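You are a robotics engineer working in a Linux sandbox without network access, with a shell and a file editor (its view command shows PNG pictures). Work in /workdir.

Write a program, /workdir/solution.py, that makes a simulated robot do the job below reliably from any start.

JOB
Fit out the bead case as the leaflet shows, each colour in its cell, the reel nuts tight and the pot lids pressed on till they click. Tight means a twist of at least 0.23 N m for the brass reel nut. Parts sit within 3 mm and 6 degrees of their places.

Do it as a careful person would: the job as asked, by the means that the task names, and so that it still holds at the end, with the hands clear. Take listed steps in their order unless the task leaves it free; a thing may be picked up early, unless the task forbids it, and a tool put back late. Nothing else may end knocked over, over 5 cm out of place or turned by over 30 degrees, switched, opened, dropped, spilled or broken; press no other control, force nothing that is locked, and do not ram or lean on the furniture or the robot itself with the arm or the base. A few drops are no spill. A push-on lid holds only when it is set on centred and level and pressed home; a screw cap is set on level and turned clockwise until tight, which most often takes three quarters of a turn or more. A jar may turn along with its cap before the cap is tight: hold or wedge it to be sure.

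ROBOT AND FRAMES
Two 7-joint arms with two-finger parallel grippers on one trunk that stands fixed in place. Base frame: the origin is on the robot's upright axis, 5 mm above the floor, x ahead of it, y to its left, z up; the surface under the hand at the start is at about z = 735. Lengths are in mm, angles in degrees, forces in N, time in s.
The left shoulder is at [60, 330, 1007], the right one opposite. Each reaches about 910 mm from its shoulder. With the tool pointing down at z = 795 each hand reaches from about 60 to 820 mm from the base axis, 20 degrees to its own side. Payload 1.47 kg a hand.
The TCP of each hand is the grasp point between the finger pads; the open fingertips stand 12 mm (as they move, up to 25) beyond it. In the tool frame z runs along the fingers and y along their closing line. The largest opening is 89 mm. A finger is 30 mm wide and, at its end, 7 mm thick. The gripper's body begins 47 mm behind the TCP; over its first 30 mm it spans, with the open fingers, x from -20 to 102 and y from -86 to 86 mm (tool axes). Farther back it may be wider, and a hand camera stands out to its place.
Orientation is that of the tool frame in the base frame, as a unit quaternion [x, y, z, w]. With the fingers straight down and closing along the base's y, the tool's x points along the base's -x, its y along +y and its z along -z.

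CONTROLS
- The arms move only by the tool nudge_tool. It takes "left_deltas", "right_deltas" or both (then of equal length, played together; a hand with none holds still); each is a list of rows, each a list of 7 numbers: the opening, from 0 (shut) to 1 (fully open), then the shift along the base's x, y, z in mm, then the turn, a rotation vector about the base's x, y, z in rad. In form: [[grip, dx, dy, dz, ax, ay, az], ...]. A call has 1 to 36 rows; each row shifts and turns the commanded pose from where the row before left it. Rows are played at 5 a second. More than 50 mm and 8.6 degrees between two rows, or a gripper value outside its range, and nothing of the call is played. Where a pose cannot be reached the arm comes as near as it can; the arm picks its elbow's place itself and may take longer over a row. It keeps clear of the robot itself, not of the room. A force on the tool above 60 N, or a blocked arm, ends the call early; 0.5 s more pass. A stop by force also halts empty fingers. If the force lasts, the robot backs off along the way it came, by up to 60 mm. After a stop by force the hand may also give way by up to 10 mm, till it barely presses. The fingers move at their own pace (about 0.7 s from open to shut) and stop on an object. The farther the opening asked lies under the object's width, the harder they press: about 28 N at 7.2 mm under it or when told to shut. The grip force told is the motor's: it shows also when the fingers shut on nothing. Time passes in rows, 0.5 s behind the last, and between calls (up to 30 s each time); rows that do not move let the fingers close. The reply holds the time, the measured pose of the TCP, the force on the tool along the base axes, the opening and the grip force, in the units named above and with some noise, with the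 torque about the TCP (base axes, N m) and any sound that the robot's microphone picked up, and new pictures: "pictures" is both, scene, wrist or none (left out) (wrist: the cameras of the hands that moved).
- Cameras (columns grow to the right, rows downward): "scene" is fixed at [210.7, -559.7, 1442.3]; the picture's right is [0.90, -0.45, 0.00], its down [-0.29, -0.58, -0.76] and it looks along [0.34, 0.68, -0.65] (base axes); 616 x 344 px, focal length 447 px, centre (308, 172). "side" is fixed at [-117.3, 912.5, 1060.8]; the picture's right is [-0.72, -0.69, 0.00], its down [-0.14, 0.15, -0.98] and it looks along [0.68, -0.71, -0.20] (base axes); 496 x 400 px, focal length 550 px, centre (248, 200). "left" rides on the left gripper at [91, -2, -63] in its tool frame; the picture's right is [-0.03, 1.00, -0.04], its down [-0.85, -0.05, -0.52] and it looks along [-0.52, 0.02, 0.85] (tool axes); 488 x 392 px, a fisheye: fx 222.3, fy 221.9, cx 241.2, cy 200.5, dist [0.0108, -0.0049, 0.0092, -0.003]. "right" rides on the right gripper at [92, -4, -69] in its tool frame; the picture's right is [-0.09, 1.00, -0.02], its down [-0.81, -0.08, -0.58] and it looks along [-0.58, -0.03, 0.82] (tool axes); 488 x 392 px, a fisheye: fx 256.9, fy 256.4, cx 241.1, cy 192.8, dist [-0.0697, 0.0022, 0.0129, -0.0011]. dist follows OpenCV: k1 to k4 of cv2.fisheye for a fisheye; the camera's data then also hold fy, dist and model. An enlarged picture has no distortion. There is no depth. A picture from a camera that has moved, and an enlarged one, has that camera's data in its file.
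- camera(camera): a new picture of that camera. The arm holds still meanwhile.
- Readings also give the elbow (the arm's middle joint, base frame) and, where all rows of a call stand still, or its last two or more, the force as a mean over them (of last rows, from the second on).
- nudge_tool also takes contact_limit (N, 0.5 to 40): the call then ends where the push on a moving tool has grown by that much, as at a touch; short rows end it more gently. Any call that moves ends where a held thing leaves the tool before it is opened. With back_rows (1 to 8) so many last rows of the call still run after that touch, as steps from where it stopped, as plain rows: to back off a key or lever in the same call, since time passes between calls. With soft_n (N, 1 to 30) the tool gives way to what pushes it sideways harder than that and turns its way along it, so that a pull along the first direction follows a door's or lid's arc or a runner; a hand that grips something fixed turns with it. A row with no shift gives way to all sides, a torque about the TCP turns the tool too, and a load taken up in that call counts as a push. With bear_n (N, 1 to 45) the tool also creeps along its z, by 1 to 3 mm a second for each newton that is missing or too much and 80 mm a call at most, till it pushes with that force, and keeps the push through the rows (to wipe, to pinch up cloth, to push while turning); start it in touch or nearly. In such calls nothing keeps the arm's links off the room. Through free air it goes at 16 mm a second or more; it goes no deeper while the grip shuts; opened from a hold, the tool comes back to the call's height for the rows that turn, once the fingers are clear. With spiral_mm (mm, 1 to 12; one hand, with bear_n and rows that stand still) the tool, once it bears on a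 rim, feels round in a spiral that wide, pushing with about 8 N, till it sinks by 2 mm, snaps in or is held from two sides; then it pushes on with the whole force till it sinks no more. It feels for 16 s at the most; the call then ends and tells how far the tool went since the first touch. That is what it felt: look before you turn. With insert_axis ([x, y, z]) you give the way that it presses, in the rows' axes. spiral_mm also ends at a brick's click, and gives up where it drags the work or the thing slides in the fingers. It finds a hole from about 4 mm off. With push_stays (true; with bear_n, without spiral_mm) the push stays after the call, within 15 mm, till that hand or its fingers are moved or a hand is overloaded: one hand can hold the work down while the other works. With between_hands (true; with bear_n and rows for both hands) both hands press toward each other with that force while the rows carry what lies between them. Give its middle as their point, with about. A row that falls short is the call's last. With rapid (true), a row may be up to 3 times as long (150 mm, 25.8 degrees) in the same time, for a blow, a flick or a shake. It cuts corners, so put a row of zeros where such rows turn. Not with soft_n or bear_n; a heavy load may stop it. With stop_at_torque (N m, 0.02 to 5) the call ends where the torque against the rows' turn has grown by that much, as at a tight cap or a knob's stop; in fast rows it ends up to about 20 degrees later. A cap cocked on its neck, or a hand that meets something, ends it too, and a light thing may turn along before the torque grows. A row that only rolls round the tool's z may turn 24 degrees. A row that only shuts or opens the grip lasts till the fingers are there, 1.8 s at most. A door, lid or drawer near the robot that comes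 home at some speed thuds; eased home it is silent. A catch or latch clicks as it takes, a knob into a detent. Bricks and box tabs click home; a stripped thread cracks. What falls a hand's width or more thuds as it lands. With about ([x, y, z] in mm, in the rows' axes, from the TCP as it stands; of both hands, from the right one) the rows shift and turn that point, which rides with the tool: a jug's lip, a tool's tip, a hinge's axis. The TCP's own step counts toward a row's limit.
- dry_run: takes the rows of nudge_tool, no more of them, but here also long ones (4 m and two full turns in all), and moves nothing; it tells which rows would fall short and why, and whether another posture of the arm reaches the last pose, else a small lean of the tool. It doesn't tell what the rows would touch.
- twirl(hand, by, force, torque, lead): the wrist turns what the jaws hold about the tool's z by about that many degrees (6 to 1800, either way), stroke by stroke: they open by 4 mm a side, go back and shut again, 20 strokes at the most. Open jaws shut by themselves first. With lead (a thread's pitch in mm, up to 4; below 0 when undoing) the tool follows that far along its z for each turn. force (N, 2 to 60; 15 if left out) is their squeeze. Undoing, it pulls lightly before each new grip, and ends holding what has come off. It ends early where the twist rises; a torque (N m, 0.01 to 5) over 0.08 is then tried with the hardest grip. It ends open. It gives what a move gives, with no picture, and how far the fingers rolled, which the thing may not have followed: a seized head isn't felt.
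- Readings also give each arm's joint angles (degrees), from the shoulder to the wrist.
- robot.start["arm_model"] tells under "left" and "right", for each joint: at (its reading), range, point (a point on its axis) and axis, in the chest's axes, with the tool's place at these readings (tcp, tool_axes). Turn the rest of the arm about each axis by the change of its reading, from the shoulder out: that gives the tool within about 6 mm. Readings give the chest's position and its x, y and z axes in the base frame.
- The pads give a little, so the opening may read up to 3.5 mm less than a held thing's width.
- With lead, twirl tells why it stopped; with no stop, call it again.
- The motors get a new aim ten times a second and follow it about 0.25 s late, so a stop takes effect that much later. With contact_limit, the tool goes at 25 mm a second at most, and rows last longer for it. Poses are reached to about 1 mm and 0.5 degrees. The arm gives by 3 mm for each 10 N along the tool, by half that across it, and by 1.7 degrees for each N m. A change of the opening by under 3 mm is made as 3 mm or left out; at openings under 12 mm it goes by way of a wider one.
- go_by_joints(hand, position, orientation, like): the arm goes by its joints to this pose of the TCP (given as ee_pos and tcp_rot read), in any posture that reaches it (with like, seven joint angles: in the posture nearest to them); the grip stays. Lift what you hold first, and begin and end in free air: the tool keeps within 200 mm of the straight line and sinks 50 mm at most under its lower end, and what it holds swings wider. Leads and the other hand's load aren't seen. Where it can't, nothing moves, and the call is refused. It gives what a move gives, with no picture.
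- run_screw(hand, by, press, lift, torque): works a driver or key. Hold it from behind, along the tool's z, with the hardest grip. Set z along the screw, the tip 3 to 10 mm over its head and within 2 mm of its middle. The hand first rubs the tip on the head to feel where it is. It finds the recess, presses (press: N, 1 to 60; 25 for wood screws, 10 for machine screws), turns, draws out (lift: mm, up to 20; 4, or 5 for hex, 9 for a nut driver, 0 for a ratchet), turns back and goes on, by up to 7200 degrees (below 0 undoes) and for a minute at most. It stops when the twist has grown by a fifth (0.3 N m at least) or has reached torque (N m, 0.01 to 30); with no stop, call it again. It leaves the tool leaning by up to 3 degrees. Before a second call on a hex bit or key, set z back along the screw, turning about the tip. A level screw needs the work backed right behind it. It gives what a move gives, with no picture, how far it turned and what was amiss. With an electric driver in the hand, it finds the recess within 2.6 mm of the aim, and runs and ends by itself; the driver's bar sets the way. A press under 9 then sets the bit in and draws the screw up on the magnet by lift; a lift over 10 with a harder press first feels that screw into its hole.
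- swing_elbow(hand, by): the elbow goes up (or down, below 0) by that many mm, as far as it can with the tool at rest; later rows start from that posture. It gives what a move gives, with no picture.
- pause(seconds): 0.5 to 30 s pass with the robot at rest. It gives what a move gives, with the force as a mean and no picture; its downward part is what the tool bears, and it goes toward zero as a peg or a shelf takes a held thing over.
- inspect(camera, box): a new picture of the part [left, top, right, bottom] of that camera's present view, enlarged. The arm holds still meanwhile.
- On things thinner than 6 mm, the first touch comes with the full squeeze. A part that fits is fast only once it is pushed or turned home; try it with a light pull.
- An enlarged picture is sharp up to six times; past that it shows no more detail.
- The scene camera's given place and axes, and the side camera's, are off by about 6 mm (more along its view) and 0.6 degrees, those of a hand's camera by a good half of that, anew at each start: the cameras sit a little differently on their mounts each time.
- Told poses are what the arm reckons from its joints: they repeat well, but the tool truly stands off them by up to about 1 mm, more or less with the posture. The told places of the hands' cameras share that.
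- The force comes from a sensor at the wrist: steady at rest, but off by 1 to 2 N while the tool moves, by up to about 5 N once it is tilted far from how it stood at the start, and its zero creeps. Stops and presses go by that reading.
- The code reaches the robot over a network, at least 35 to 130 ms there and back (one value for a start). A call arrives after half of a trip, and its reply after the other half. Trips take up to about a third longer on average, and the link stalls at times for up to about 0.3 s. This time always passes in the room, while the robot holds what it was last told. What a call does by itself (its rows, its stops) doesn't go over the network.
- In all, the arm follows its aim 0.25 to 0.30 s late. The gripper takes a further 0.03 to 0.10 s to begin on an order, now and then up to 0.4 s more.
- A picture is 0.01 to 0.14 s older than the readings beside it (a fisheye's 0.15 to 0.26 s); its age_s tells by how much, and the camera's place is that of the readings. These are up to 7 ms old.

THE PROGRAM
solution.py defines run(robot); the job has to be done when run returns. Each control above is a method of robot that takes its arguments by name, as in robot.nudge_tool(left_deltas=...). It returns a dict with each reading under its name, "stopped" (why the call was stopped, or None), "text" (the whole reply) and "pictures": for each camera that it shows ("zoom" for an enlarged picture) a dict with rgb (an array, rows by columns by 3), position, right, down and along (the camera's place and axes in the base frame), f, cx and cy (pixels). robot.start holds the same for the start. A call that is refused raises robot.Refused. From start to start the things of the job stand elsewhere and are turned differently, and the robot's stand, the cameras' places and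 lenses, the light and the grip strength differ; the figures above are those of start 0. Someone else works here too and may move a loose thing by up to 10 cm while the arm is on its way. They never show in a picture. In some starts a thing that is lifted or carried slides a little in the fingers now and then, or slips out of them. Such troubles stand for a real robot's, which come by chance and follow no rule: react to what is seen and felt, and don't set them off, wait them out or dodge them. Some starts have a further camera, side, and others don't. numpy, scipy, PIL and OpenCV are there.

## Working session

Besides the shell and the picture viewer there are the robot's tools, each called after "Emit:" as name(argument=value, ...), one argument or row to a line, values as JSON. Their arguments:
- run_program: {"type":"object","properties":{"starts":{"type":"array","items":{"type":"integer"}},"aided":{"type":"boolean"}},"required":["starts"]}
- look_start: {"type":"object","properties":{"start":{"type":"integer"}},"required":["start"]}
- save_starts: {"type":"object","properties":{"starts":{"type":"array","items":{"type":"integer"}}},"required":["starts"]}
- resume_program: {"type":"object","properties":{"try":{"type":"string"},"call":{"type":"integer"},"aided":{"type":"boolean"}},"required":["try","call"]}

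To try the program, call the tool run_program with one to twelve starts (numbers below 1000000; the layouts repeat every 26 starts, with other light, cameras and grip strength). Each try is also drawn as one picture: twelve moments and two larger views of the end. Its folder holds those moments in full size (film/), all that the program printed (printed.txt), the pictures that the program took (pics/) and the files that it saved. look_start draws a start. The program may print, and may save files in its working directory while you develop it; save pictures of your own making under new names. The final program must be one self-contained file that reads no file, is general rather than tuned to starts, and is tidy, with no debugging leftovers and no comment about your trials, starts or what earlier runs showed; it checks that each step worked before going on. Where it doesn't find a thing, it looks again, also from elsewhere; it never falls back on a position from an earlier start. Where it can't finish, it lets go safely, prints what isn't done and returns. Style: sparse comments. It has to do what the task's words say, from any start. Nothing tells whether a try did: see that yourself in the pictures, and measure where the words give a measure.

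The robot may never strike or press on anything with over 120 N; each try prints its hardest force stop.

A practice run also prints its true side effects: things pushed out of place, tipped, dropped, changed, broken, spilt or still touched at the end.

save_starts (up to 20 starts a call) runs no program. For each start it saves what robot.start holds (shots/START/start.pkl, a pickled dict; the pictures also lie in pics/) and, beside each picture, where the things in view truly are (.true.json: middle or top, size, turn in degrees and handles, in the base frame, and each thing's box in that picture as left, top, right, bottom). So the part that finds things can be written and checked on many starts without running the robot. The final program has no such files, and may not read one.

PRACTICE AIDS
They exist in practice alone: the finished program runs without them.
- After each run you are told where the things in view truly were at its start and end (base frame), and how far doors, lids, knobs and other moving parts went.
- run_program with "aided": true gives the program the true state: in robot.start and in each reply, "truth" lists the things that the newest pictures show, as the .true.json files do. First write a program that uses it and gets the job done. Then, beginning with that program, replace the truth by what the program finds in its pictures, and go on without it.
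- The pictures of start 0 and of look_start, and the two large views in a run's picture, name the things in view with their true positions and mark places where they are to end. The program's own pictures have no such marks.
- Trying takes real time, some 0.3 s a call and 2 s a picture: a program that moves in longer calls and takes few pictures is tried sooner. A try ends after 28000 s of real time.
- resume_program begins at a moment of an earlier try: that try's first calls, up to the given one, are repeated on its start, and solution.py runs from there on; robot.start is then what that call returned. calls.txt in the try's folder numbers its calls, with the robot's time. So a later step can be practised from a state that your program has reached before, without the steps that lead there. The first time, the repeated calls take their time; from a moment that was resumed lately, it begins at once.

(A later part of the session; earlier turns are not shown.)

```bash
cd /workdir; cat src/h_job.py | head -420
```

```text
ENTRY = {'long divider': RIM, 'short divider': RIM, 'reel': POST_TIP, 'nut': POST_TIP + 8,
         'pot': FLOOR + HEIGHT['pot'] - 20, 'lid': FLOOR + HEIGHT['pot']}
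HOVER, TRAVEL, CARRY = 100, 175, 88
SEATED, TIGHT = 0.14, 0.3
VANTAGES = [0, 0, 0], [30, 50, -20], [-30, -50, -20]
SEARCH = np.vstack([0 * UP, circle(6), 1.9 * circle(10)])


class Job:
    def __init__(self, robot):
        self.robot, self.hands = robot, [Hand(robot, 'left'), Hand(robot, 'right')]
        self.bench = self.planner = self.steps = None
        self.surveys = 0

    def travel(self, hand, pos, axes):
        """Takes hand over everything to a pose, or as near over it as it reaches."""
        for other in self.hands:
            if other is not hand:
                self.park(other)
        floor = self.bench.level + (CARRY - hand.axes[2] @ hand.hold[0] if hand.load else TRAVEL) if self.bench else 0
        if norm(flat(pos - hand.pos)) < 50:
            floor = min(floor, max(pos[2], hand.pos[2]))
        via = [hand.within_reach(np.array([*p[:2], floor]), a) for p, a in (hand.aim, (pos, axes)) if p[2] < floor - 5]
        hand.go(*hand.within_reach(pos, axes), via=via)

    def park(self, hand):
        if not hand.parked:
            if hand.pos[2] < 1000:
                hand.shift(hand.within_reach(np.array([*hand.pos[:2], 1000]), hand.axes)[0] - hand.pos, 40)
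            hand.park()

    def look_over_table(self):
        """Pictures of the whole table, from other places each time."""
        views, elsewhere = [], VANTAGES[self.surveys % len(VANTAGES)]
        self.surveys += 1
        for hand in self.hands:
            for x, y, lean in ((340, 480, 16), (340, 290, 16), (340, 100, 16), (560, 100, 28), (560, 290, 28), (560, 480, 28)):
                self.travel(hand, np.array([x, y * hand.side, 1100.]) + elsewhere, tool(0, lean))
                for aside in (-20, 20):
                    rays = np.c_[np.tan(np.radians([[8, aside], [-42, aside], [-17, aside - 25], [-17, aside + 25]])), [1] * 4]
                    views.append(hand.look(hand.pos + (hand.lens_pos + 300 * rays) @ hand.axes.T))
        return views

    def look_at(self, hand, part, margin):
        rim = self.bench.outline(part)
        return hand.look(np.vstack([points + margin * out for out in circle(8)
                                    for points in (rim, rim + part.pos - self.bench.top(part))]))

    def circle_case(self, hand):
        views, case = [], self.bench.case
        for height, twists in ((290, (-120, 0, 120)), (180, (120, 0, -120))):
            for twist in twists:
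                self.travel(hand, case.pos + height * UP, tool(bearing(case.pos - hand.shoulder) + twist))
                views.append(self.look_at(hand, case, 25))
        return views

    def feel_level(self, hand):
        """The table's height by a touch of the shut fingers on a bare spot near the case."""
        bench = self.bench
        probe = Part('nut', bench.case.pos)
        places = self.planner.resting_places(hand, probe, 0, hand)
        if not places:
            raise Lost('there is no bare spot on the table')
        _, there, heading = min(places, key=lambda place: place[0] + norm(place[1].pos - probe.pos) / 10)
        hand.jaw = 0
        self.travel(hand, there.pos + (fingertip(0) + 14) * UP, tool(heading))
        if hand.feel(hand.pos - 25 * UP, 0.8, 2):
            raise Lost('the table is not where the pictures show it')
        height = hand.pos[2] - fingertip(0)
        hand.shift(40 * UP, 15)
        return height

    def get_bearings(self):
        for hand in self.hands:
            self.park(hand)
        overview = self.look_over_table()
        self.bench = bench = Bench(overview)
        self.planner = Planner(bench, self.hands)
        views = overview + [view for hand in self.hands[::-1] for view in self.circle_case(hand)]
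        bench.calibrate(views, self.hands)
        points = triangulate(overview)
        bench.leaflet = Leaflet(overview, points, bench.level)
        if bench.leaflet.colours is None:
            raise Lost('the plan on the leaflet is not to be seen')
        bench.clutter = spot_clutter(overview, TABLE_MIDDLE + bench.level * UP, TABLE_HALF)
        bench.calibrate(views, self.hands, [self.feel_level(hand) for hand in self.hands])
        bench.take_stock(overview)
        bench.note_strange(points)
        self.steps = list_steps(bench.leaflet)

    def grip(self, hand, part, lean, heading, gap=PICK_GAP):
        """Looks at part from two heights and shuts the fingers on it."""
        bench, width = self.bench, self.bench.scale * WIDTH[part.kind]
        hand.jaw = width + PICK_GAP + 10
        pos, axes = self.planner.grasp(part, heading, lean)
        self.travel(hand, pos + HOVER * UP, axes)
        views = [self.look_at(hand, part, 20)]
        turn = 2 * (part.kind in HALF_LENGTH)
        if not bench.refine(part, views, [2, 2, 0.1, 0, 0, turn], (4, 2.5, 1.5, 1)):
            raise Lost(f'the {part.kind} is not where it was')
        hand.jaw = width + gap
        pos, axes = self.planner.grasp(part, heading, lean)
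        above = (self.planner.depth(part.kind, lean) + 7) * UP
        hand.go(pos + above, axes, via=[(pos + above + 30 * UP, axes)])
        views.append(self.look_at(hand, part, 12))
        if not bench.refine(copy(part), views[1:], [1, 1, 1, 0, 0, turn]) or not bench.refine(part, views, [2, 2, 0.6, 0, 0, turn]):
            raise Lost(f'the {part.kind} is not where it was')
        pos, axes = self.planner.grasp(part, heading, lean)
        hand.ease(pos + above - 5 * UP, axes)
        if not hand.lower(pos[2], 2):
            raise Lost(f'the fingers met something at the {part.kind}')
        hand.jaws(max(width - 9, 0))
        if abs(hand.opening - width) > 3:
            raise Lost(f'the fingers missed the {part.kind}')

    def pick(self, hand, part, lean, heading):
        self.grip(hand, part, lean, heading)
        self.bench.remove(part)
        hand.load, hand.load_width, start = part, hand.opening, hand.pos
        hand.hold = (part.pos - hand.pos) @ hand.axes * [1, 0, 1], hand.axes.T @ rz(attitude(hand.axes)[0])
        hand.play([(3 * UP, STILL[1])] * 2 + [STILL] * 2)
        if hand.force[2] < -2.2:
            hand.shift(start - hand.aim[0], 3)
            self.let_go(hand)
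            raise Lost(f'the {part.kind} does not come up freely')
        hand.shift(30 * UP, 10)

    def see_load(self, hand, view):
        """Measures how the load sits in the fingers."""
        part, (pos, axes, _) = hand.load, view.tool
        part.pos, part.axes = pos + axes @ hand.hold[0], axes @ hand.hold[1]
        expected, refine = part.pos, self.bench.refine
        if part.kind in HALF_LENGTH:
            steady = refine(part, [view], [5, 0.5, 0.1, 0, 0, 0], (8, 4, 2, 1)) and norm(part.pos - expected) < 3.2
        else:
            slid = [there for there, leeway in ((copy(part), [6, 0.5, 0.1]), (copy(part), [0.1, 0.5, 6]))
                    if refine(there, [view], leeway + [0, 0, 0], (8, 6, 4, 2, 1))]
            steady = refine(part, [view], [2, 0.5, 0.1, 0, 0, 0]) or slid or part.kind == 'pot'
            part.pos = max([part, *slid], key=lambda there: there.share + 0.15 * (there is part)).pos
        if not steady:
            raise Trouble(f'the {part.kind} has shifted in the fingers')
        hand.hold = (part.pos - pos) @ axes, axes.T @ part.axes

    def holding_at(self, hand, there, heading):
        """The tool's pose that holds its load where there stands."""
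        if there.kind in HALF_LENGTH:
            heading += wrap(bearing(there.axes[:, 0]) - heading, 180)
        axes = rz(heading) @ hand.hold[1].T
        return there.pos - axes @ hand.hold[0], axes

    def let_go(self, hand):
        hand.let_up()
        part, hand.load = hand.load, None
        part.pos, part.axes = hand.pos + hand.axes @ hand.hold[0], hand.axes @ hand.hold[1]
        self.withdraw(hand)
        return part

    def withdraw(self, hand):
        hand.let_up()
        if hand.jaw < hand.opening - 2:
            hand.jaws(max(hand.opening + RELEASE_GAP, 13))
        hand.shift(35 * UP, 9)

    def set_down(self, hand, taker):
        lean = round(attitude(hand.axes)[1])
        for _, there, heading in self.planner.resting_places(hand, hand.load, lean, taker):
            pos, axes = self.holding_at(hand, there, heading)
            self.travel(hand, pos + CARRY * UP, axes)
            hand.go(pos + 60 * UP, axes)
            if hand.feel(pos + 8 * UP, 5):
                hand.feel(pos - 8 * UP, 1, 2)
                part = self.let_go(hand)
                self.bench.loose.append(moved(part, [*part.pos[:2], self.bench.level], bearing(part.axes[:, 0])))
                return
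            hand.shift(30 * UP, 10)
        raise Trouble(f'there is no free place for the {hand.load.kind}')

    def look_with_load(self, hand, there, margin):
        load = moved(hand.load, hand.pos + hand.axes @ hand.hold[0], attitude(hand.axes)[0])
        rim = self.bench.outline(load)
        rim = rim[(rim - hand.pos) @ hand.axes[:, 0] > -30]
        around = self.bench.outline(there)[::3]
        return hand.look(np.vstack([rim + 6 * out for out in circle(8)] + [around + margin * out for out in circle(8)]))

    def line_up(self, hand, step):
        """Brings the load just over its place; gives the tool's pose for having it home."""
        bench, part = self.bench, hand.load
        lean = min(LEANS, key=lambda a: abs(a - attitude(hand.axes)[1]))
        for _ in range(3):
            cost, heading = self.planner.ways_in(part, step).get((hand, lean), (np.inf, 0))
            if cost == np.inf:
                raise Trouble(f'the {hand.name} hand can no longer reach the place')
            goal = self.planner.goal(part, step)
            if part.kind == 'nut':
                heading = bearing(goal.pos - hand.shoulder) + 130
            pos, axes = self.holding_at(hand, goal, heading)
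            self.travel(hand, pos + (CARRY + 15 - bench.scale * step.seat[2]) * UP, axes)
            views = [self.look_with_load(hand, goal, 110 if part.kind in RADIUS else 75)]
            self.see_load(hand, views[0])
            bench.find_case(views)
            if norm(self.planner.goal(part, step).pos - goal.pos) < 12:
                break
        pos, axes = self.holding_at(hand, self.aim_for(part, step), heading)
        above = (bench.scale * (ENTRY[part.kind] - step.seat[2]) + 8) * UP
        hand.go(pos + above, axes, via=[(pos + above + 25 * UP, axes)])
        views.append(self.look_with_load(hand, goal, 60))
        self.see_load(hand, views[1])
        if not bench.refine(copy(bench.case), views[1:], [1, 1, 1, 0, 0, 0.3]):
            raise Trouble('the case has moved')
        bench.find_case(views)
        return self.holding_at(hand, self.aim_for(part, step), heading)

    def aim_for(self, part, step):
        goal = self.planner.goal(part, step)
        if part.kind == 'lid':
            goal.pos[:2] = self.bench.fitted_at('pot', goal.pos).pos[:2]
        return goal

    def put_in(self, hand, step):
        """Lowers the load into its place; where it is held up, it tries the spots round about."""
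        kind, scale = step.kind, self.bench.scale
        home, axes = self.line_up(hand, step)
        height = scale * (ENTRY[kind] - step.seat[2]) + 2
        deepest = self.planner.drop(kind, attitude(axes)[1])
        enough = {'reel': height - 14, 'lid': 3}.get(kind, 9)
        if kind == 'nut':
            height = scale * (POST_TIP - step.seat[2]) + 2
            deepest, enough = height - NUT_SINK - 5, height - NUT_SINK + 0.5
        hand.snapped = False
        for offset in SEARCH * (1 if kind == 'nut' else 1.4):
            hand.ease(home + offset @ rz(attitude(axes)[0]).T + height * UP, axes)
            hand.lower(home[2] + deepest, 3 if kind in ('nut', 'lid') else 6)
            if hand.pos[2] < home[2] + enough:
                break
            hand.let_up()
            height = hand.pos[2] - home[2] + 1
            hand.shift(5 * UP, 5)
        else:
            hand.shift(45 * UP, 8)
            raise Trouble(f'the {kind} does not go in')
        if kind in HALF_LENGTH:
            self.bench.case.pos += 0.8 * flat(hand.pos - home)
        if kind == 'nut':
            hand.roll(-270, 23, -THREAD_PITCH)
        step.part, step.hand = self.let_go(hand), hand

    def rest_on(self, hand, point, axes, force):
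        """Sets the shut fingers on a point and bears down."""
        pos, hand.jaw = touching(point, axes), 0
        hand.go(pos + 8 * UP, axes, via=[(pos + 25 * UP, axes)])
        hand.ease(pos + 3 * UP, axes)
        if hand.shift(-12 * UP, 1, contact_limit=2):
            raise Trouble('the fingers found nothing to press on')
        hand.bear(force)

    def press_on(self, hand, point, force):
        heading = attitude(hand.axes)[0]
        axes = next((axes for axes in [tool(heading)] + [tool(bearing(point - hand.shoulder), lean) for lean in LEANS]
                     if hand.slack(point + 50 * UP, axes) > 0), tool(heading))
        self.rest_on(hand, point, axes, force)
        self.withdraw(hand)

    def off_seat(self, step):
        """Looks at a part that has been let go in its place; gives how far it is from sitting right."""
        bench, hand, part = self.bench, step.hand, step.part
        goal = self.planner.goal(part, step)
        heading = bearing(goal.pos - hand.shoulder) if hand.parked else attitude(hand.axes)[0]
        if part.kind in HALF_LENGTH:
            heading = min(bearing(goal.axes[:, 0]) + [-90, 90], key=lambda a: abs(hand.twist(goal.pos, a)))
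        hand.jaw = 70
        self.travel(hand, np.array([*goal.pos[:2], bench.level + 125]), tool(heading))
        views = [self.look_at(hand, goal, 60)]
        bench.find_case(views)
        goal = self.planner.goal(part, step)
        leeway = {'reel': [0.5, 0.5, 3, 0, 0, 0], 'nut': [0.3, 0.3, 3, 0, 0, 0], 'pot': [2, 2, 0, 0, 0, 0],
                  'lid': [2, 2, 0.5, 2, 2, 0]}.get(part.kind, [0.3, 0.3, 3, 0, 2, 0])
        tries = [moved(goal, goal.pos + rise * UP, bearing(goal.axes[:, 0]))
                 for rise in range(0, {'reel': 45, 'nut': 10, 'pot': 1, 'lid': 1}.get(part.kind, 30), 4)]
        tries = [there for there in tries if bench.refine(there, views, leeway)]
        if not tries:
            raise Lost(f'the {part.kind} is not in its place')
        step.part = max(tries, key=lambda there: there.share - norm(there.pos - goal.pos) / 100)
        return norm(bench.outline(step.part) - bench.outline(goal), axis=1).max()

    def make_fast(self, step):
        """Sees to it that a part sits right, and screws or presses it home."""
        bench, off = self.bench, self.off_seat(step)
        if step.kind == 'nut' and not step.fast:
            self.screw_down(step)
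            step.fast, off = True, self.off_seat(step)
        elif step.kind == 'lid' and not step.fast:
            self.press_on(step.hand, bench.top(step.part), 52)
            if not step.hand.snapped:
                raise Misfit('the lid has not clicked')
            step.fast, off = True, self.off_seat(step)
        elif step.kind in HALF_LENGTH and off > 2.2:
            self.press_on(step.hand, bench.top(step.part), 15)
            off = self.off_seat(step)
        if off > {'pot': 2.3, 'lid': 1.6}.get(step.kind, np.inf):
            self.centre(step)
            off = self.off_seat(step)
        if off > 2.8:
            raise Misfit(f'the {step.kind} does not sit in its place')

    def centre(self, step):
        """Shifts a pot, with or without its lid, to the middle of its cell."""
        (cost, heading), (hand, lean) = min(((way, how) for how, way in self.planner.ways_in(step.part, step).items()),
                                            key=lambda pair: pair[0][0] + 5 * pair[1][0].parked)
        if cost < np.inf:
            self.grip(hand, step.part, lean, heading, RELEASE_GAP + 2)
            pos, axes = hand.pos + flat(self.planner.goal(step.part, step).pos - step.part.pos), hand.axes
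            hand.shift(4 * UP, 2)
            hand.ease(pos + 1.5 * UP, axes)
            hand.lower(pos[2], 2)
            self.withdraw(hand)
            step.hand = hand

    def screw_down(self, step):
        """One hand holds the case while the other turns the nut, stroke by stroke, till it is tight."""
        braces = self.planner.braces(step.part)
        if not braces:
            raise Trouble('no hand can hold the case')
        hand, holder, point, axes = braces[min(8 * step.failures, len(braces) - 1)]
        step.hand, outward = hand, bearing(step.part.pos - hand.shoulder)
        self.grip(hand, step.part, 0, outward + 135)
        holder.jaw, pos = 0, touching(point, axes)
        holder.go(pos + 45 * UP, axes, via=[(pos + 80 * UP - 100 * axes[:, 2], axes)])
        try:
            self.rest_on(holder, point, axes, 12)
            self.turn_nut(hand, holder, self.planner.grasp(self.planner.goal(step.part, step), 0, 0)[0][2])
        finally:
            self.withdraw(hand)
            self.withdraw(holder)
            holder.go(pos + 80 * UP - 100 * axes[:, 2], axes)

    def turn_nut(self, hand, holder, lowest):
        start, axes, width, turned, seated = hand.pos, hand.axes, hand.opening, 0, False
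        for _ in range(16):
            hand.shift(-3 * hand.give(), 3)
            if seated and self.tighten(hand):
                return
            stroke = 140 + hand.twist(hand.pos, attitude(hand.axes)[0])
            pace = 23 if hand.pos[2] > lowest + 2 else 14
            seated = not hand.roll(-stroke, pace, -THREAD_PITCH * stroke / 360, stop_at_torque=SEATED)
            stroke = 135 - hand.twist(hand.pos, attitude(hand.axes)[0])
            turned += stroke
            hand.let_up()
            hand.jaws(width + 11)
            hand.aim = hand.pos, hand.axes
            hand.roll(stroke, 23)
            hand.go(np.array([*start[:2], max(start[2] - THREAD_PITCH * turned / 360, lowest) + 0.5]), tool(attitude(axes)[0]))
            if seated:
                holder.bear(12)
            hand.jaws(0 if seated else width - 9)
            if abs(hand.opening - width) > 3:
                raise Lost('the nut is not on its post')
        raise Trouble('the nut does not come tight')

    def tighten(self, hand):
        """Turns on till the wrist feels the twist; where the pads slip short of it, a brisk turn gives them more bite."""
        twists, most = [0, 0], 0
        while len(twists) < 22 and most < TIGHT:
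            hand.roll(-2, 3)
            twists.append(hand.torque[2])
            most = max(most, np.mean(twists[-3:]))
        if SEATED < most < TIGHT:
            hand.roll(-119, 24, stop_at_torque=float(max(TIGHT - twists[-1], 0.1)))
        return most > SEATED

    def do_step(self):
        step = self.steps[0]
        for _ in range(3):
            if step.part is None:
                part = self.planner.part_for(self.steps)
                hand, lean, heading, taker = self.planner.plan(part, step)
                step.tried.append((hand, lean))
                self.pick(hand, part, lean, heading)
                self.set_down(hand, taker) if taker else self.put_in(hand, step)
        if step.part is None:
            raise Trouble('the part does not get within reach')
        self.make_fast(step)
        self.bench.settle(step.part)
        self.steps.pop(0)

    def free_hands(self):
        for hand in self.hands:
            if hand.load:
                self.set_down(hand, hand)
            elif not hand.parked:
                self.withdraw(hand)
            self.park(hand)

    def recover(self, trouble):
        """Gets ready for another try: frees the hands and looks at what may have changed."""
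        self.free_hands()
        if not self.steps:
            return
        bench, step = self.bench, self.steps[0]
        step.failures += 1
        if isinstance(trouble, Lost):
            views = self.look_over_table()
            bench.find_case(views)
            bench.take_stock(views)
            if sum(part.kind == step.kind for part in bench.loose) == sum(other.kind == step.kind for other in self.steps):
                step.part, step.fast = None, False
        elif isinstance(trouble, Misfit) and not step.fast:
            bench.loose.append(step.part)
            step.part = None

    def persist(self, action, tries):
        trouble = None
        for _ in range(tries):
            try:
                if trouble:
                    self.recover(trouble)
                action()
                return True
            except (Trouble, self.robot.Refused) as error:
```

```bash
cd /workdir; tail -22 src/h_job.py; cat src/c_edges.py src/c_shapes.py src/d_find.py
```

```text
                action()
                return True
            except (Trouble, self.robot.Refused) as error:
                trouble = error
                print('Setback:', error)
        return False

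    def work(self):
        if self.steps or self.persist(self.get_bearings, 3):
            while self.steps and self.persist(self.do_step, 6):
                pass
        self.persist(self.free_hands, 2)
        if self.steps is None:
            print('Nothing is done: the case or its leaflet was not found.')
        elif self.steps:
            print('Not done:', ', '.join(step.name for step in self.steps))
        else:
            print('The bead case is fitted out.')


def run(robot):
    Job(robot).work()


RED, BLUE, YELLOW, LIGHT, ANY = np.array([[1, 0, 0], [0, 0, 1], [0.5, 0.5, -1], [0.33, 0.33, 0.33], [0, 0, 0]])


def gripper_boxes(opening):
    """The hand as boxes (low corner, high corner) in its tool frame."""
    tip, y = fingertip(opening), opening / 2
    wide = max(60, y + 42)
    half = np.array([[[-15, y, tip - 42], [15, y + 7, tip]], [[-7, y, tip - 42], [7, y + 14, tip - 11]],
                     [[-18, y, -60], [18, y + 27, tip - 41]], [[-20, 0, -80], [20, wide, tip - 58]],
                     [[-42, 0, -300], [48, 64, -58]], [[48, 0, -130], [112, 26, -45]]])
    return np.concatenate([half, np.sort(half * [1, -1, 1], axis=1)])


def clearance(pos, axes, opening, points):
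    local, boxes = ((points - pos) @ axes)[:, None], gripper_boxes(opening)
    return norm(local - np.clip(local, boxes[:, 0], boxes[:, 1]), axis=2).min(initial=99)


def seen(view, points):
    """Which points lie in the picture and are not behind the camera's own fingers."""
    pixels = view.project(points)
    good = ((pixels > 2) & (pixels < np.array(view.rgb.shape[1::-1]) - 3)).all(-1)
    pos, axes, opening = view.tool
    eye, rays = (view.pos - pos) @ axes, (points - view.pos) @ axes + 1e-9
    for low, high in gripper_boxes(opening):
        if high[0] < eye[0]:
            a, b = (low - 1 - eye) / rays, (high + 1 - eye) / rays
            enter, leave = np.minimum(a, b).max(-1), np.maximum(a, b).min(-1)
            good &= (enter > leave) | (enter > 1) | (leave < 0)
    return good


def edge(points, along, across, change):
    """Rows of: point, direction of the edge, direction across it, and the colour that grows that way."""
    return np.hstack(np.broadcast_arrays(np.atleast_2d(points), along, across, change)).astype(float)


def line(a, b, across, change, count):
    along = np.subtract(b, a)
    return edge(np.linspace(a, b, count), along / norm(along), across, change)


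def hoop(radius, z, change, count=48):
    return edge(radius * circle(count) + z * UP, np.cross(UP, circle(count)), circle(count), change)


def match_edges(view, edges, pos, axes, reach):
    """Seeks each edge point up to reach mm across its edge; gives the rows found, their pixels and normals."""
    points = pos + edges[:, :3] @ axes.T
    pixels = view.project(points)
    along = view.project(points + 0.1 * edges[:, 3:6] @ axes.T) - pixels
    normals = along[:, ::-1] * [1, -1] / (norm(along, axis=1)[:, None] + 1e-9)
    across = view.project(points + 0.1 * edges[:, 6:9] @ axes.T) - pixels
    normals *= np.sign((normals * across).sum(1))[:, None]
    width = float(np.clip(reach * view.f / norm(pos - view.pos), 2, 60))
    offsets = np.arange(-int(2 * width) - 4, int(2 * width) + 5) / 2
    image = cv2.GaussianBlur(view.rgb.astype(np.float32), (0, 0), 0.7)
    grid = pixels[:, None] + offsets[:, None] * normals[:, None]
    profile = sum(view.sample(grid + k * (normals[:, ::-1] * [1, -1])[:, None], image) for k in (-1.5, 0, 1.5)) / 3
    slope = ndimage.gaussian_filter1d(profile, 1.2, axis=1, order=1, mode='nearest') * 2 / view.white
    score = np.where(edges[:, 9:].any(1)[:, None], (slope * edges[:, None, 9:]).sum(2), norm(slope, axis=2) / 2)
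    score *= ((grid > 3) & (grid < np.array(view.rgb.shape[1::-1]) - 4)).all(2)
    best = (score * np.exp(-0.5 * (offsets / width) ** 2))[:, 4:-4].argmax(1) + 4
    before, peak, after = (score[np.arange(len(edges)), best + k] for k in (-1, 0, 1))
    visible = seen(view, points)
    found = visible & (peak > 0.012) & (peak >= before) & (peak >= after)
    shift = offsets[best] + 0.25 * (after - before) / np.maximum(2 * peak - before - after, 1e-9)
    return found, pixels + shift[:, None] * normals, normals, visible.sum()


def fit(views, shape, place, spread, reaches, roughness=0.12):
    """Fits a shape to the pictures' edges.

    place(x) gives the shape's position and scaled axes; x starts at zero and is expected within spread.
    shape(eye) gives the edges to be seen from eye, in the shape's own frame.
    Returns x and the share of the edge points that agree with it.
    """
    spread = np.array(spread, float)
    x, share = 0 * spread, 0.
    for reach in reaches:
        pos, axes = place(x)
        matches, total = [], 0
        for view in views:
            edges = shape(np.linalg.solve(axes, view.pos - pos))
            found, pixels, normals, count = match_edges(view, edges, pos, axes, max(reach, 4 * roughness))
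            grain = np.hypot(0.4, roughness * view.f / norm(pos - view.pos))
            matches.append((view, edges[found, :3], pixels[found], normals[found] / grain))
            total += count

        def misses(x):
            pos, axes = place(x)
            return np.concatenate([((v.project(pos + p @ axes.T) - at) * n).sum(1) for v, p, at, n in matches])
        for soft in (4 * reach, 2 * reach, reach, reach):
            miss = misses(x)
            slopes = np.array([misses(x + step) - miss for step in np.diag(spread * 1e-3)]).T * 1e3
            weighted = slopes.T * 0.2 / (1 + (miss / max(soft, 1)) ** 2)
            x = x - spread * np.linalg.solve(weighted @ slopes + np.eye(len(x)), weighted @ miss + x / spread)
        share = (abs(misses(x)) < 2.5).sum() / max(total, 20)
    return x, share


def barrel(eye, radius, low, high, change):
    """The outline of an upright cylinder."""
    foot, top = hoop(radius, low, change), hoop(radius, high, change)
    near = circle(48) @ eye > radius
    edges = [foot[near], top[~near]]
    if norm(eye[:2]) > 1.5 * radius:
        for side in (-1, 1):
            out = rz(bearing(eye) + side * np.degrees(np.arccos(radius / norm(eye[:2]))))[:, 0]
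            edges.append(line(radius * out + low * UP, radius * out + high * UP, out, change, int((high - low) / 2.2)))
    return np.vstack(edges)


def case_edges(eye):
    edges = []
    for k in range(4):
        (depth, width), (out, along, _) = np.roll(CASE_HALF, k), rz(90 * k).T

        def side(inset, z, change):
            middle, half = (depth - inset) * out + z * UP, (width - inset - 3) * along
            edges.append(line(middle - half, middle + half, out, change, int(width / 3)))
        side(WALL, RIM, RED)
        if eye @ out < depth - 3:
            side(0, RIM, BLUE)
        elif eye @ out - depth > 0.12 * eye[2]:
            side(0, 0, BLUE)
            side(0, RIM, -RED)
    return np.vstack(edges)


def divider_edges(eye, half):
    """The top's outline; where a face shows as a mere sliver, that face's foot."""
    (along, across, _), height = np.eye(3), HEIGHT['long divider']
    edges = []
    for side in (-1, 1):
        face, end = side * THICKNESS / 2 * across, side * half * along
        for out, run, count in ((face, 0.97 * end, int(half / 3)), (end, 0.3 * face, 5)):
            slant = (eye - out) @ out / norm(out) / eye[2]
            middle = out + height * UP * (not 0 < slant < 0.12)
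            edges.append(line(middle - run, middle + run, out, -LIGHT if out is face and slant >= 0.12 else ANY, count))
    return np.vstack(edges)


class Part:
    """A thing of the set; pos is the middle of its foot."""

    def __init__(self, kind, pos, yaw=0, colour=(1, 1, 1)):
        self.kind, self.pos, self.axes, self.colour = kind, np.array(pos, float), rz(yaw), np.array(colour, float)
        self.seat = None

    def edges(self, eye):
        top = HEIGHT[self.kind]
        if self.kind == 'case':
            return case_edges(eye)
        if self.kind == 'reel':
            return np.vstack([hoop(12.7, top, -LIGHT), hoop(19.5, top, LIGHT)])
        if self.kind == 'lid':
            return np.vstack([hoop(16.1, top, ANY), barrel(eye, RADIUS['lid'], 0, top - 0.8, ANY)])
        if self.kind == 'nut':
            return np.vstack([hoop(4, top, ANY, 20), barrel(eye, RADIUS['nut'], 0.8, top - 0.55, -YELLOW)])
        if self.kind == 'pot':
            chroma = self.colour - self.colour.mean()
            return barrel(eye, 20.2, 5.5, BEADS_TOP, -chroma / norm(chroma))
        return divider_edges(eye, HALF_LENGTH[self.kind])


def blend(views, grid):
    """The colours at a grid of points as a mean over the views, with the table's colour as white."""
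    total, weights = np.zeros(grid.shape, np.float32), np.full(grid.shape[:2], 1e-4, np.float32)
    for view in views:
        coarse = grid[::4, ::4]
        rays = coarse - view.pos
        weight = ndimage.uniform_filter(seen(view, coarse) * 1., 5) * 2 - 1
        weight = np.maximum(weight, 0) ** 2 * (rays[..., 2] / norm(rays, axis=2)) ** 4
        for box in ndimage.find_objects((weight > 1e-3) * 1):
            part = tuple(slice(4 * b.start, 4 * b.stop) for b in box)
            fine = cv2.resize(weight[box], grid[part].shape[1::-1])
            total[part] += fine[..., None] * (view.sample(view.project(grid[part])) / view.white - 1)
            weights[part] += fine
    return 1 + total / weights[..., None]


def level(middle, half, step):
    x, y = (np.arange(-int(h / step), int(h / step) + 1) * step for h in np.broadcast_to(half, 2))
    return middle + corners(x, y, [0]).reshape(len(x), len(y), 3)


def hsv(colours):
    colours = np.asarray(colours, np.float32)
    return np.moveaxis(cv2.cvtColor(colours.reshape(-1, 1, 3), cv2.COLOR_RGB2HSV).reshape(colours.shape), -1, 0)


def ramp(value, zero, one):
    return np.clip((value - zero) / (one - zero), 0, 1)


def correlate(image, pattern, mask, noise):
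    """Normalised correlation; contrast below noise counts for little."""
    image, mask = image.astype(np.float32), mask / mask.sum()
    pattern = pattern - (pattern * mask).sum()
    pattern = pattern / np.sqrt((pattern ** 2 * mask).sum())
    variance = cv2.filter2D(image ** 2, -1, mask) - cv2.filter2D(image, -1, mask) ** 2
    return cv2.filter2D(image, -1, pattern * mask) / np.sqrt(np.maximum(variance, 0) + noise ** 2)


def peaks(score, count, gap):
    score, found = score.copy(), []
    for _ in range(count):
        i, j = np.unravel_index(score.argmax(), score.shape)
        found.append(((i, j), float(score[i, j])))
        cv2.circle(score, (int(j), int(i)), int(gap), -1, -1)
    return found


def round_score(kind, image, step):
    """How much each spot of a level picture looks like the top of this kind of part; step is in nominal mm."""
    r = norm(level(0 * UP, RADIUS[kind] + 6, step), axis=2)
    hue, saturation, value = hsv(image)

    def mean(feature, low, high):
        band = ((r >= low) & (r < high)).astype(float)
        return cv2.filter2D(feature.astype(np.float32), -1, band / band.sum())

    def band(low, high):
        return ramp(r, low - 0.8, low + 0.8) * ramp(r, high + 0.8, high - 0.8)
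    if kind == 'lid':
        score = correlate(image.min(2), band(16, 22.3) + 0.3 * (r < 16), (r > 13) & (r < 26), 0.03)
        return score * ramp(mean(saturation, 0, 21), 0.3, 0.2)
    if kind == 'reel':
        score = correlate(image.min(2), band(3.5, 12.8) + band(20.2, 22), r < 22, 0.04)
        return score * ramp(mean(saturation, 14, 19), 0.15, 0.3)
    if kind == 'nut':
        score = correlate(image[..., 0] + image[..., 1] - 2 * image[..., 2], band(3.3, 11), r < 15, 0.08)
        return score * ramp(mean(abs(hue - 42) < 22, 5, 10), 0.5, 0.85)
    grain = abs(value - cv2.GaussianBlur(value, (0, 0), 2.5 / step)) / (value + 0.1)
    score = correlate(saturation, band(-9, 20), r < 27, 0.05)
    return score * ramp(mean(saturation, 0, 15), 0.3, 0.45) * ramp(mean(grain, 0, 13), 0.008, 0.028)


def spot_round(kind, views, middle, half, scale, count):
    """The likeliest places of such parts standing on the level of middle: (foot, score, colour)."""
    rise, step = scale * (BEADS_TOP if kind == 'pot' else HEIGHT[kind]) * UP, 1.25
    points = level(middle + rise, half, step)
    image = blend(views, points)
    low, high = {'reel': (14.5, 18.5), 'pot': (0, 14)}.get(kind, (5, 10))
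    spots = []
    for at, score in peaks(round_score(kind, image, step / scale), count, 1.8 * RADIUS[kind] / step):
        r = norm(points - points[at], axis=2) / scale
        spots.append((points[at] - rise, score, np.median(image[(r > low) & (r < high)], axis=0)))
    return spots


def spot_dividers(kinds, views, middle, half, scale, yaws, barred):
    """The likeliest place of each divider, long before short: (foot, score, yaw)."""
    rise, step = scale * HEIGHT[kinds[0]] * UP, 1.5
    points = level(middle + rise, half, step)
    red, green, blue = np.moveaxis(blend(views, points), 2, 0)
    ridge = cv2.morphologyEx(red + green - blue, cv2.MORPH_TOPHAT, cv2.getStructuringElement(cv2.MORPH_ELLIPSE, (7, 7)))
    ridge = ramp(ridge, 0, 0.35) * ramp(red / (green + 0.01), 1.36, 1.24) * ramp(blue / (green + 0.01), 0.99, 0.92)
    ridge[barred(points)] = 0
    spots = []
    for kind in kinds:
        length = scale * HALF_LENGTH[kind]
        offsets, best = level(0 * UP, length + 14, step), (-1,)
        for yaw in yaws:
            along, across, _ = np.moveaxis(abs(offsets @ rz(yaw)), 2, 0)
            top, beyond = ramp(across, 2.5, 0.5) * (along < length), (across < 3) & (abs(along - length - 8) < 5)
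            score = cv2.filter2D(ridge, -1, (top - beyond) / top.sum())
            at = np.unravel_index(score.argmax(), score.shape)
            best = max(best, (float(score[at]), at, yaw))
        score, at, yaw = best
        ridge_line = np.array(at)[:, None] + np.linspace(-1, 1, 120) * length / step * rz(yaw)[:2, :1]
        weakest = ndimage.map_coordinates(ndimage.maximum_filter(ridge, 3), ridge_line, order=1).reshape(5, -1).mean(1).min()
        spots.append((points[at] - rise, min(score, 1.5 * weakest), yaw))
        ridge[(abs((points - points[at]) @ rz(yaw)) < [length + 10, 12, 1]).all(2)] = 0
    return spots


def spot_case(views, middle, half):
    """The case's rough place, from its dark lining inside the brown rim: (rim's middle, score, yaw)."""
    points, offsets = level(middle, half, 4), level(0 * UP, 160, 4)
    image = blend(views, points)
    dark, brown = ramp(image.max(2), 0.75, 0.45), ramp(image[..., 0] - image[..., 2], 0.05, 0.25)
    best = (-9,)
    for yaw in range(0, 180, 3):
        out = (abs(offsets @ rz(yaw))[..., :2] - [124, 65]).max(2)
        lining, rim, around = out < -18, abs(out + 5) < 6, abs(out - 14) < 5
        score = (cv2.filter2D(dark, -1, lining / lining.sum() - around / around.sum()) +
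                 cv2.filter2D(brown, -1, rim / rim.sum() - lining / lining.sum()))
        at = np.unravel_index(score.argmax(), score.shape)
        best = max(best, (float(score[at]) / 2, at, yaw))
    return points[best[1]], best[0], best[2]


def spot_clutter(views, middle, half):
    """The points of a level that don't look like bare table."""
    ground = level(middle, half, 2.5)
    image = blend(views, ground)
    light, tinge = image.min(2), np.ptp(cv2.blur(image, (5, 5)), axis=2)
    busy = (cv2.morphologyEx(light, cv2.MORPH_GRADIENT, np.ones((3, 3))) > 0.15) | (light < 0.55) | (tinge > 0.05)
    return ground[::2, ::2][busy[::2, ::2]]


def on_own_table(foot, views):
    """1 if the top around foot has this table's tint, 0 if it is a neighbour's, and 0.7 if glare hides the tint."""
    tops = [(view.sample(view.project(foot + 26 * circle(40))) + 1, view.hand.tint) for view in views]
    shares = [(np.ptp(top / top.mean(1)[:, None] - tint, axis=1) < 0.04).mean()
              for top, tint in tops if np.median(top.max(1)) < 255]
    return ramp(max(shares), 0.1, 0.25) if shares else 0.7
```

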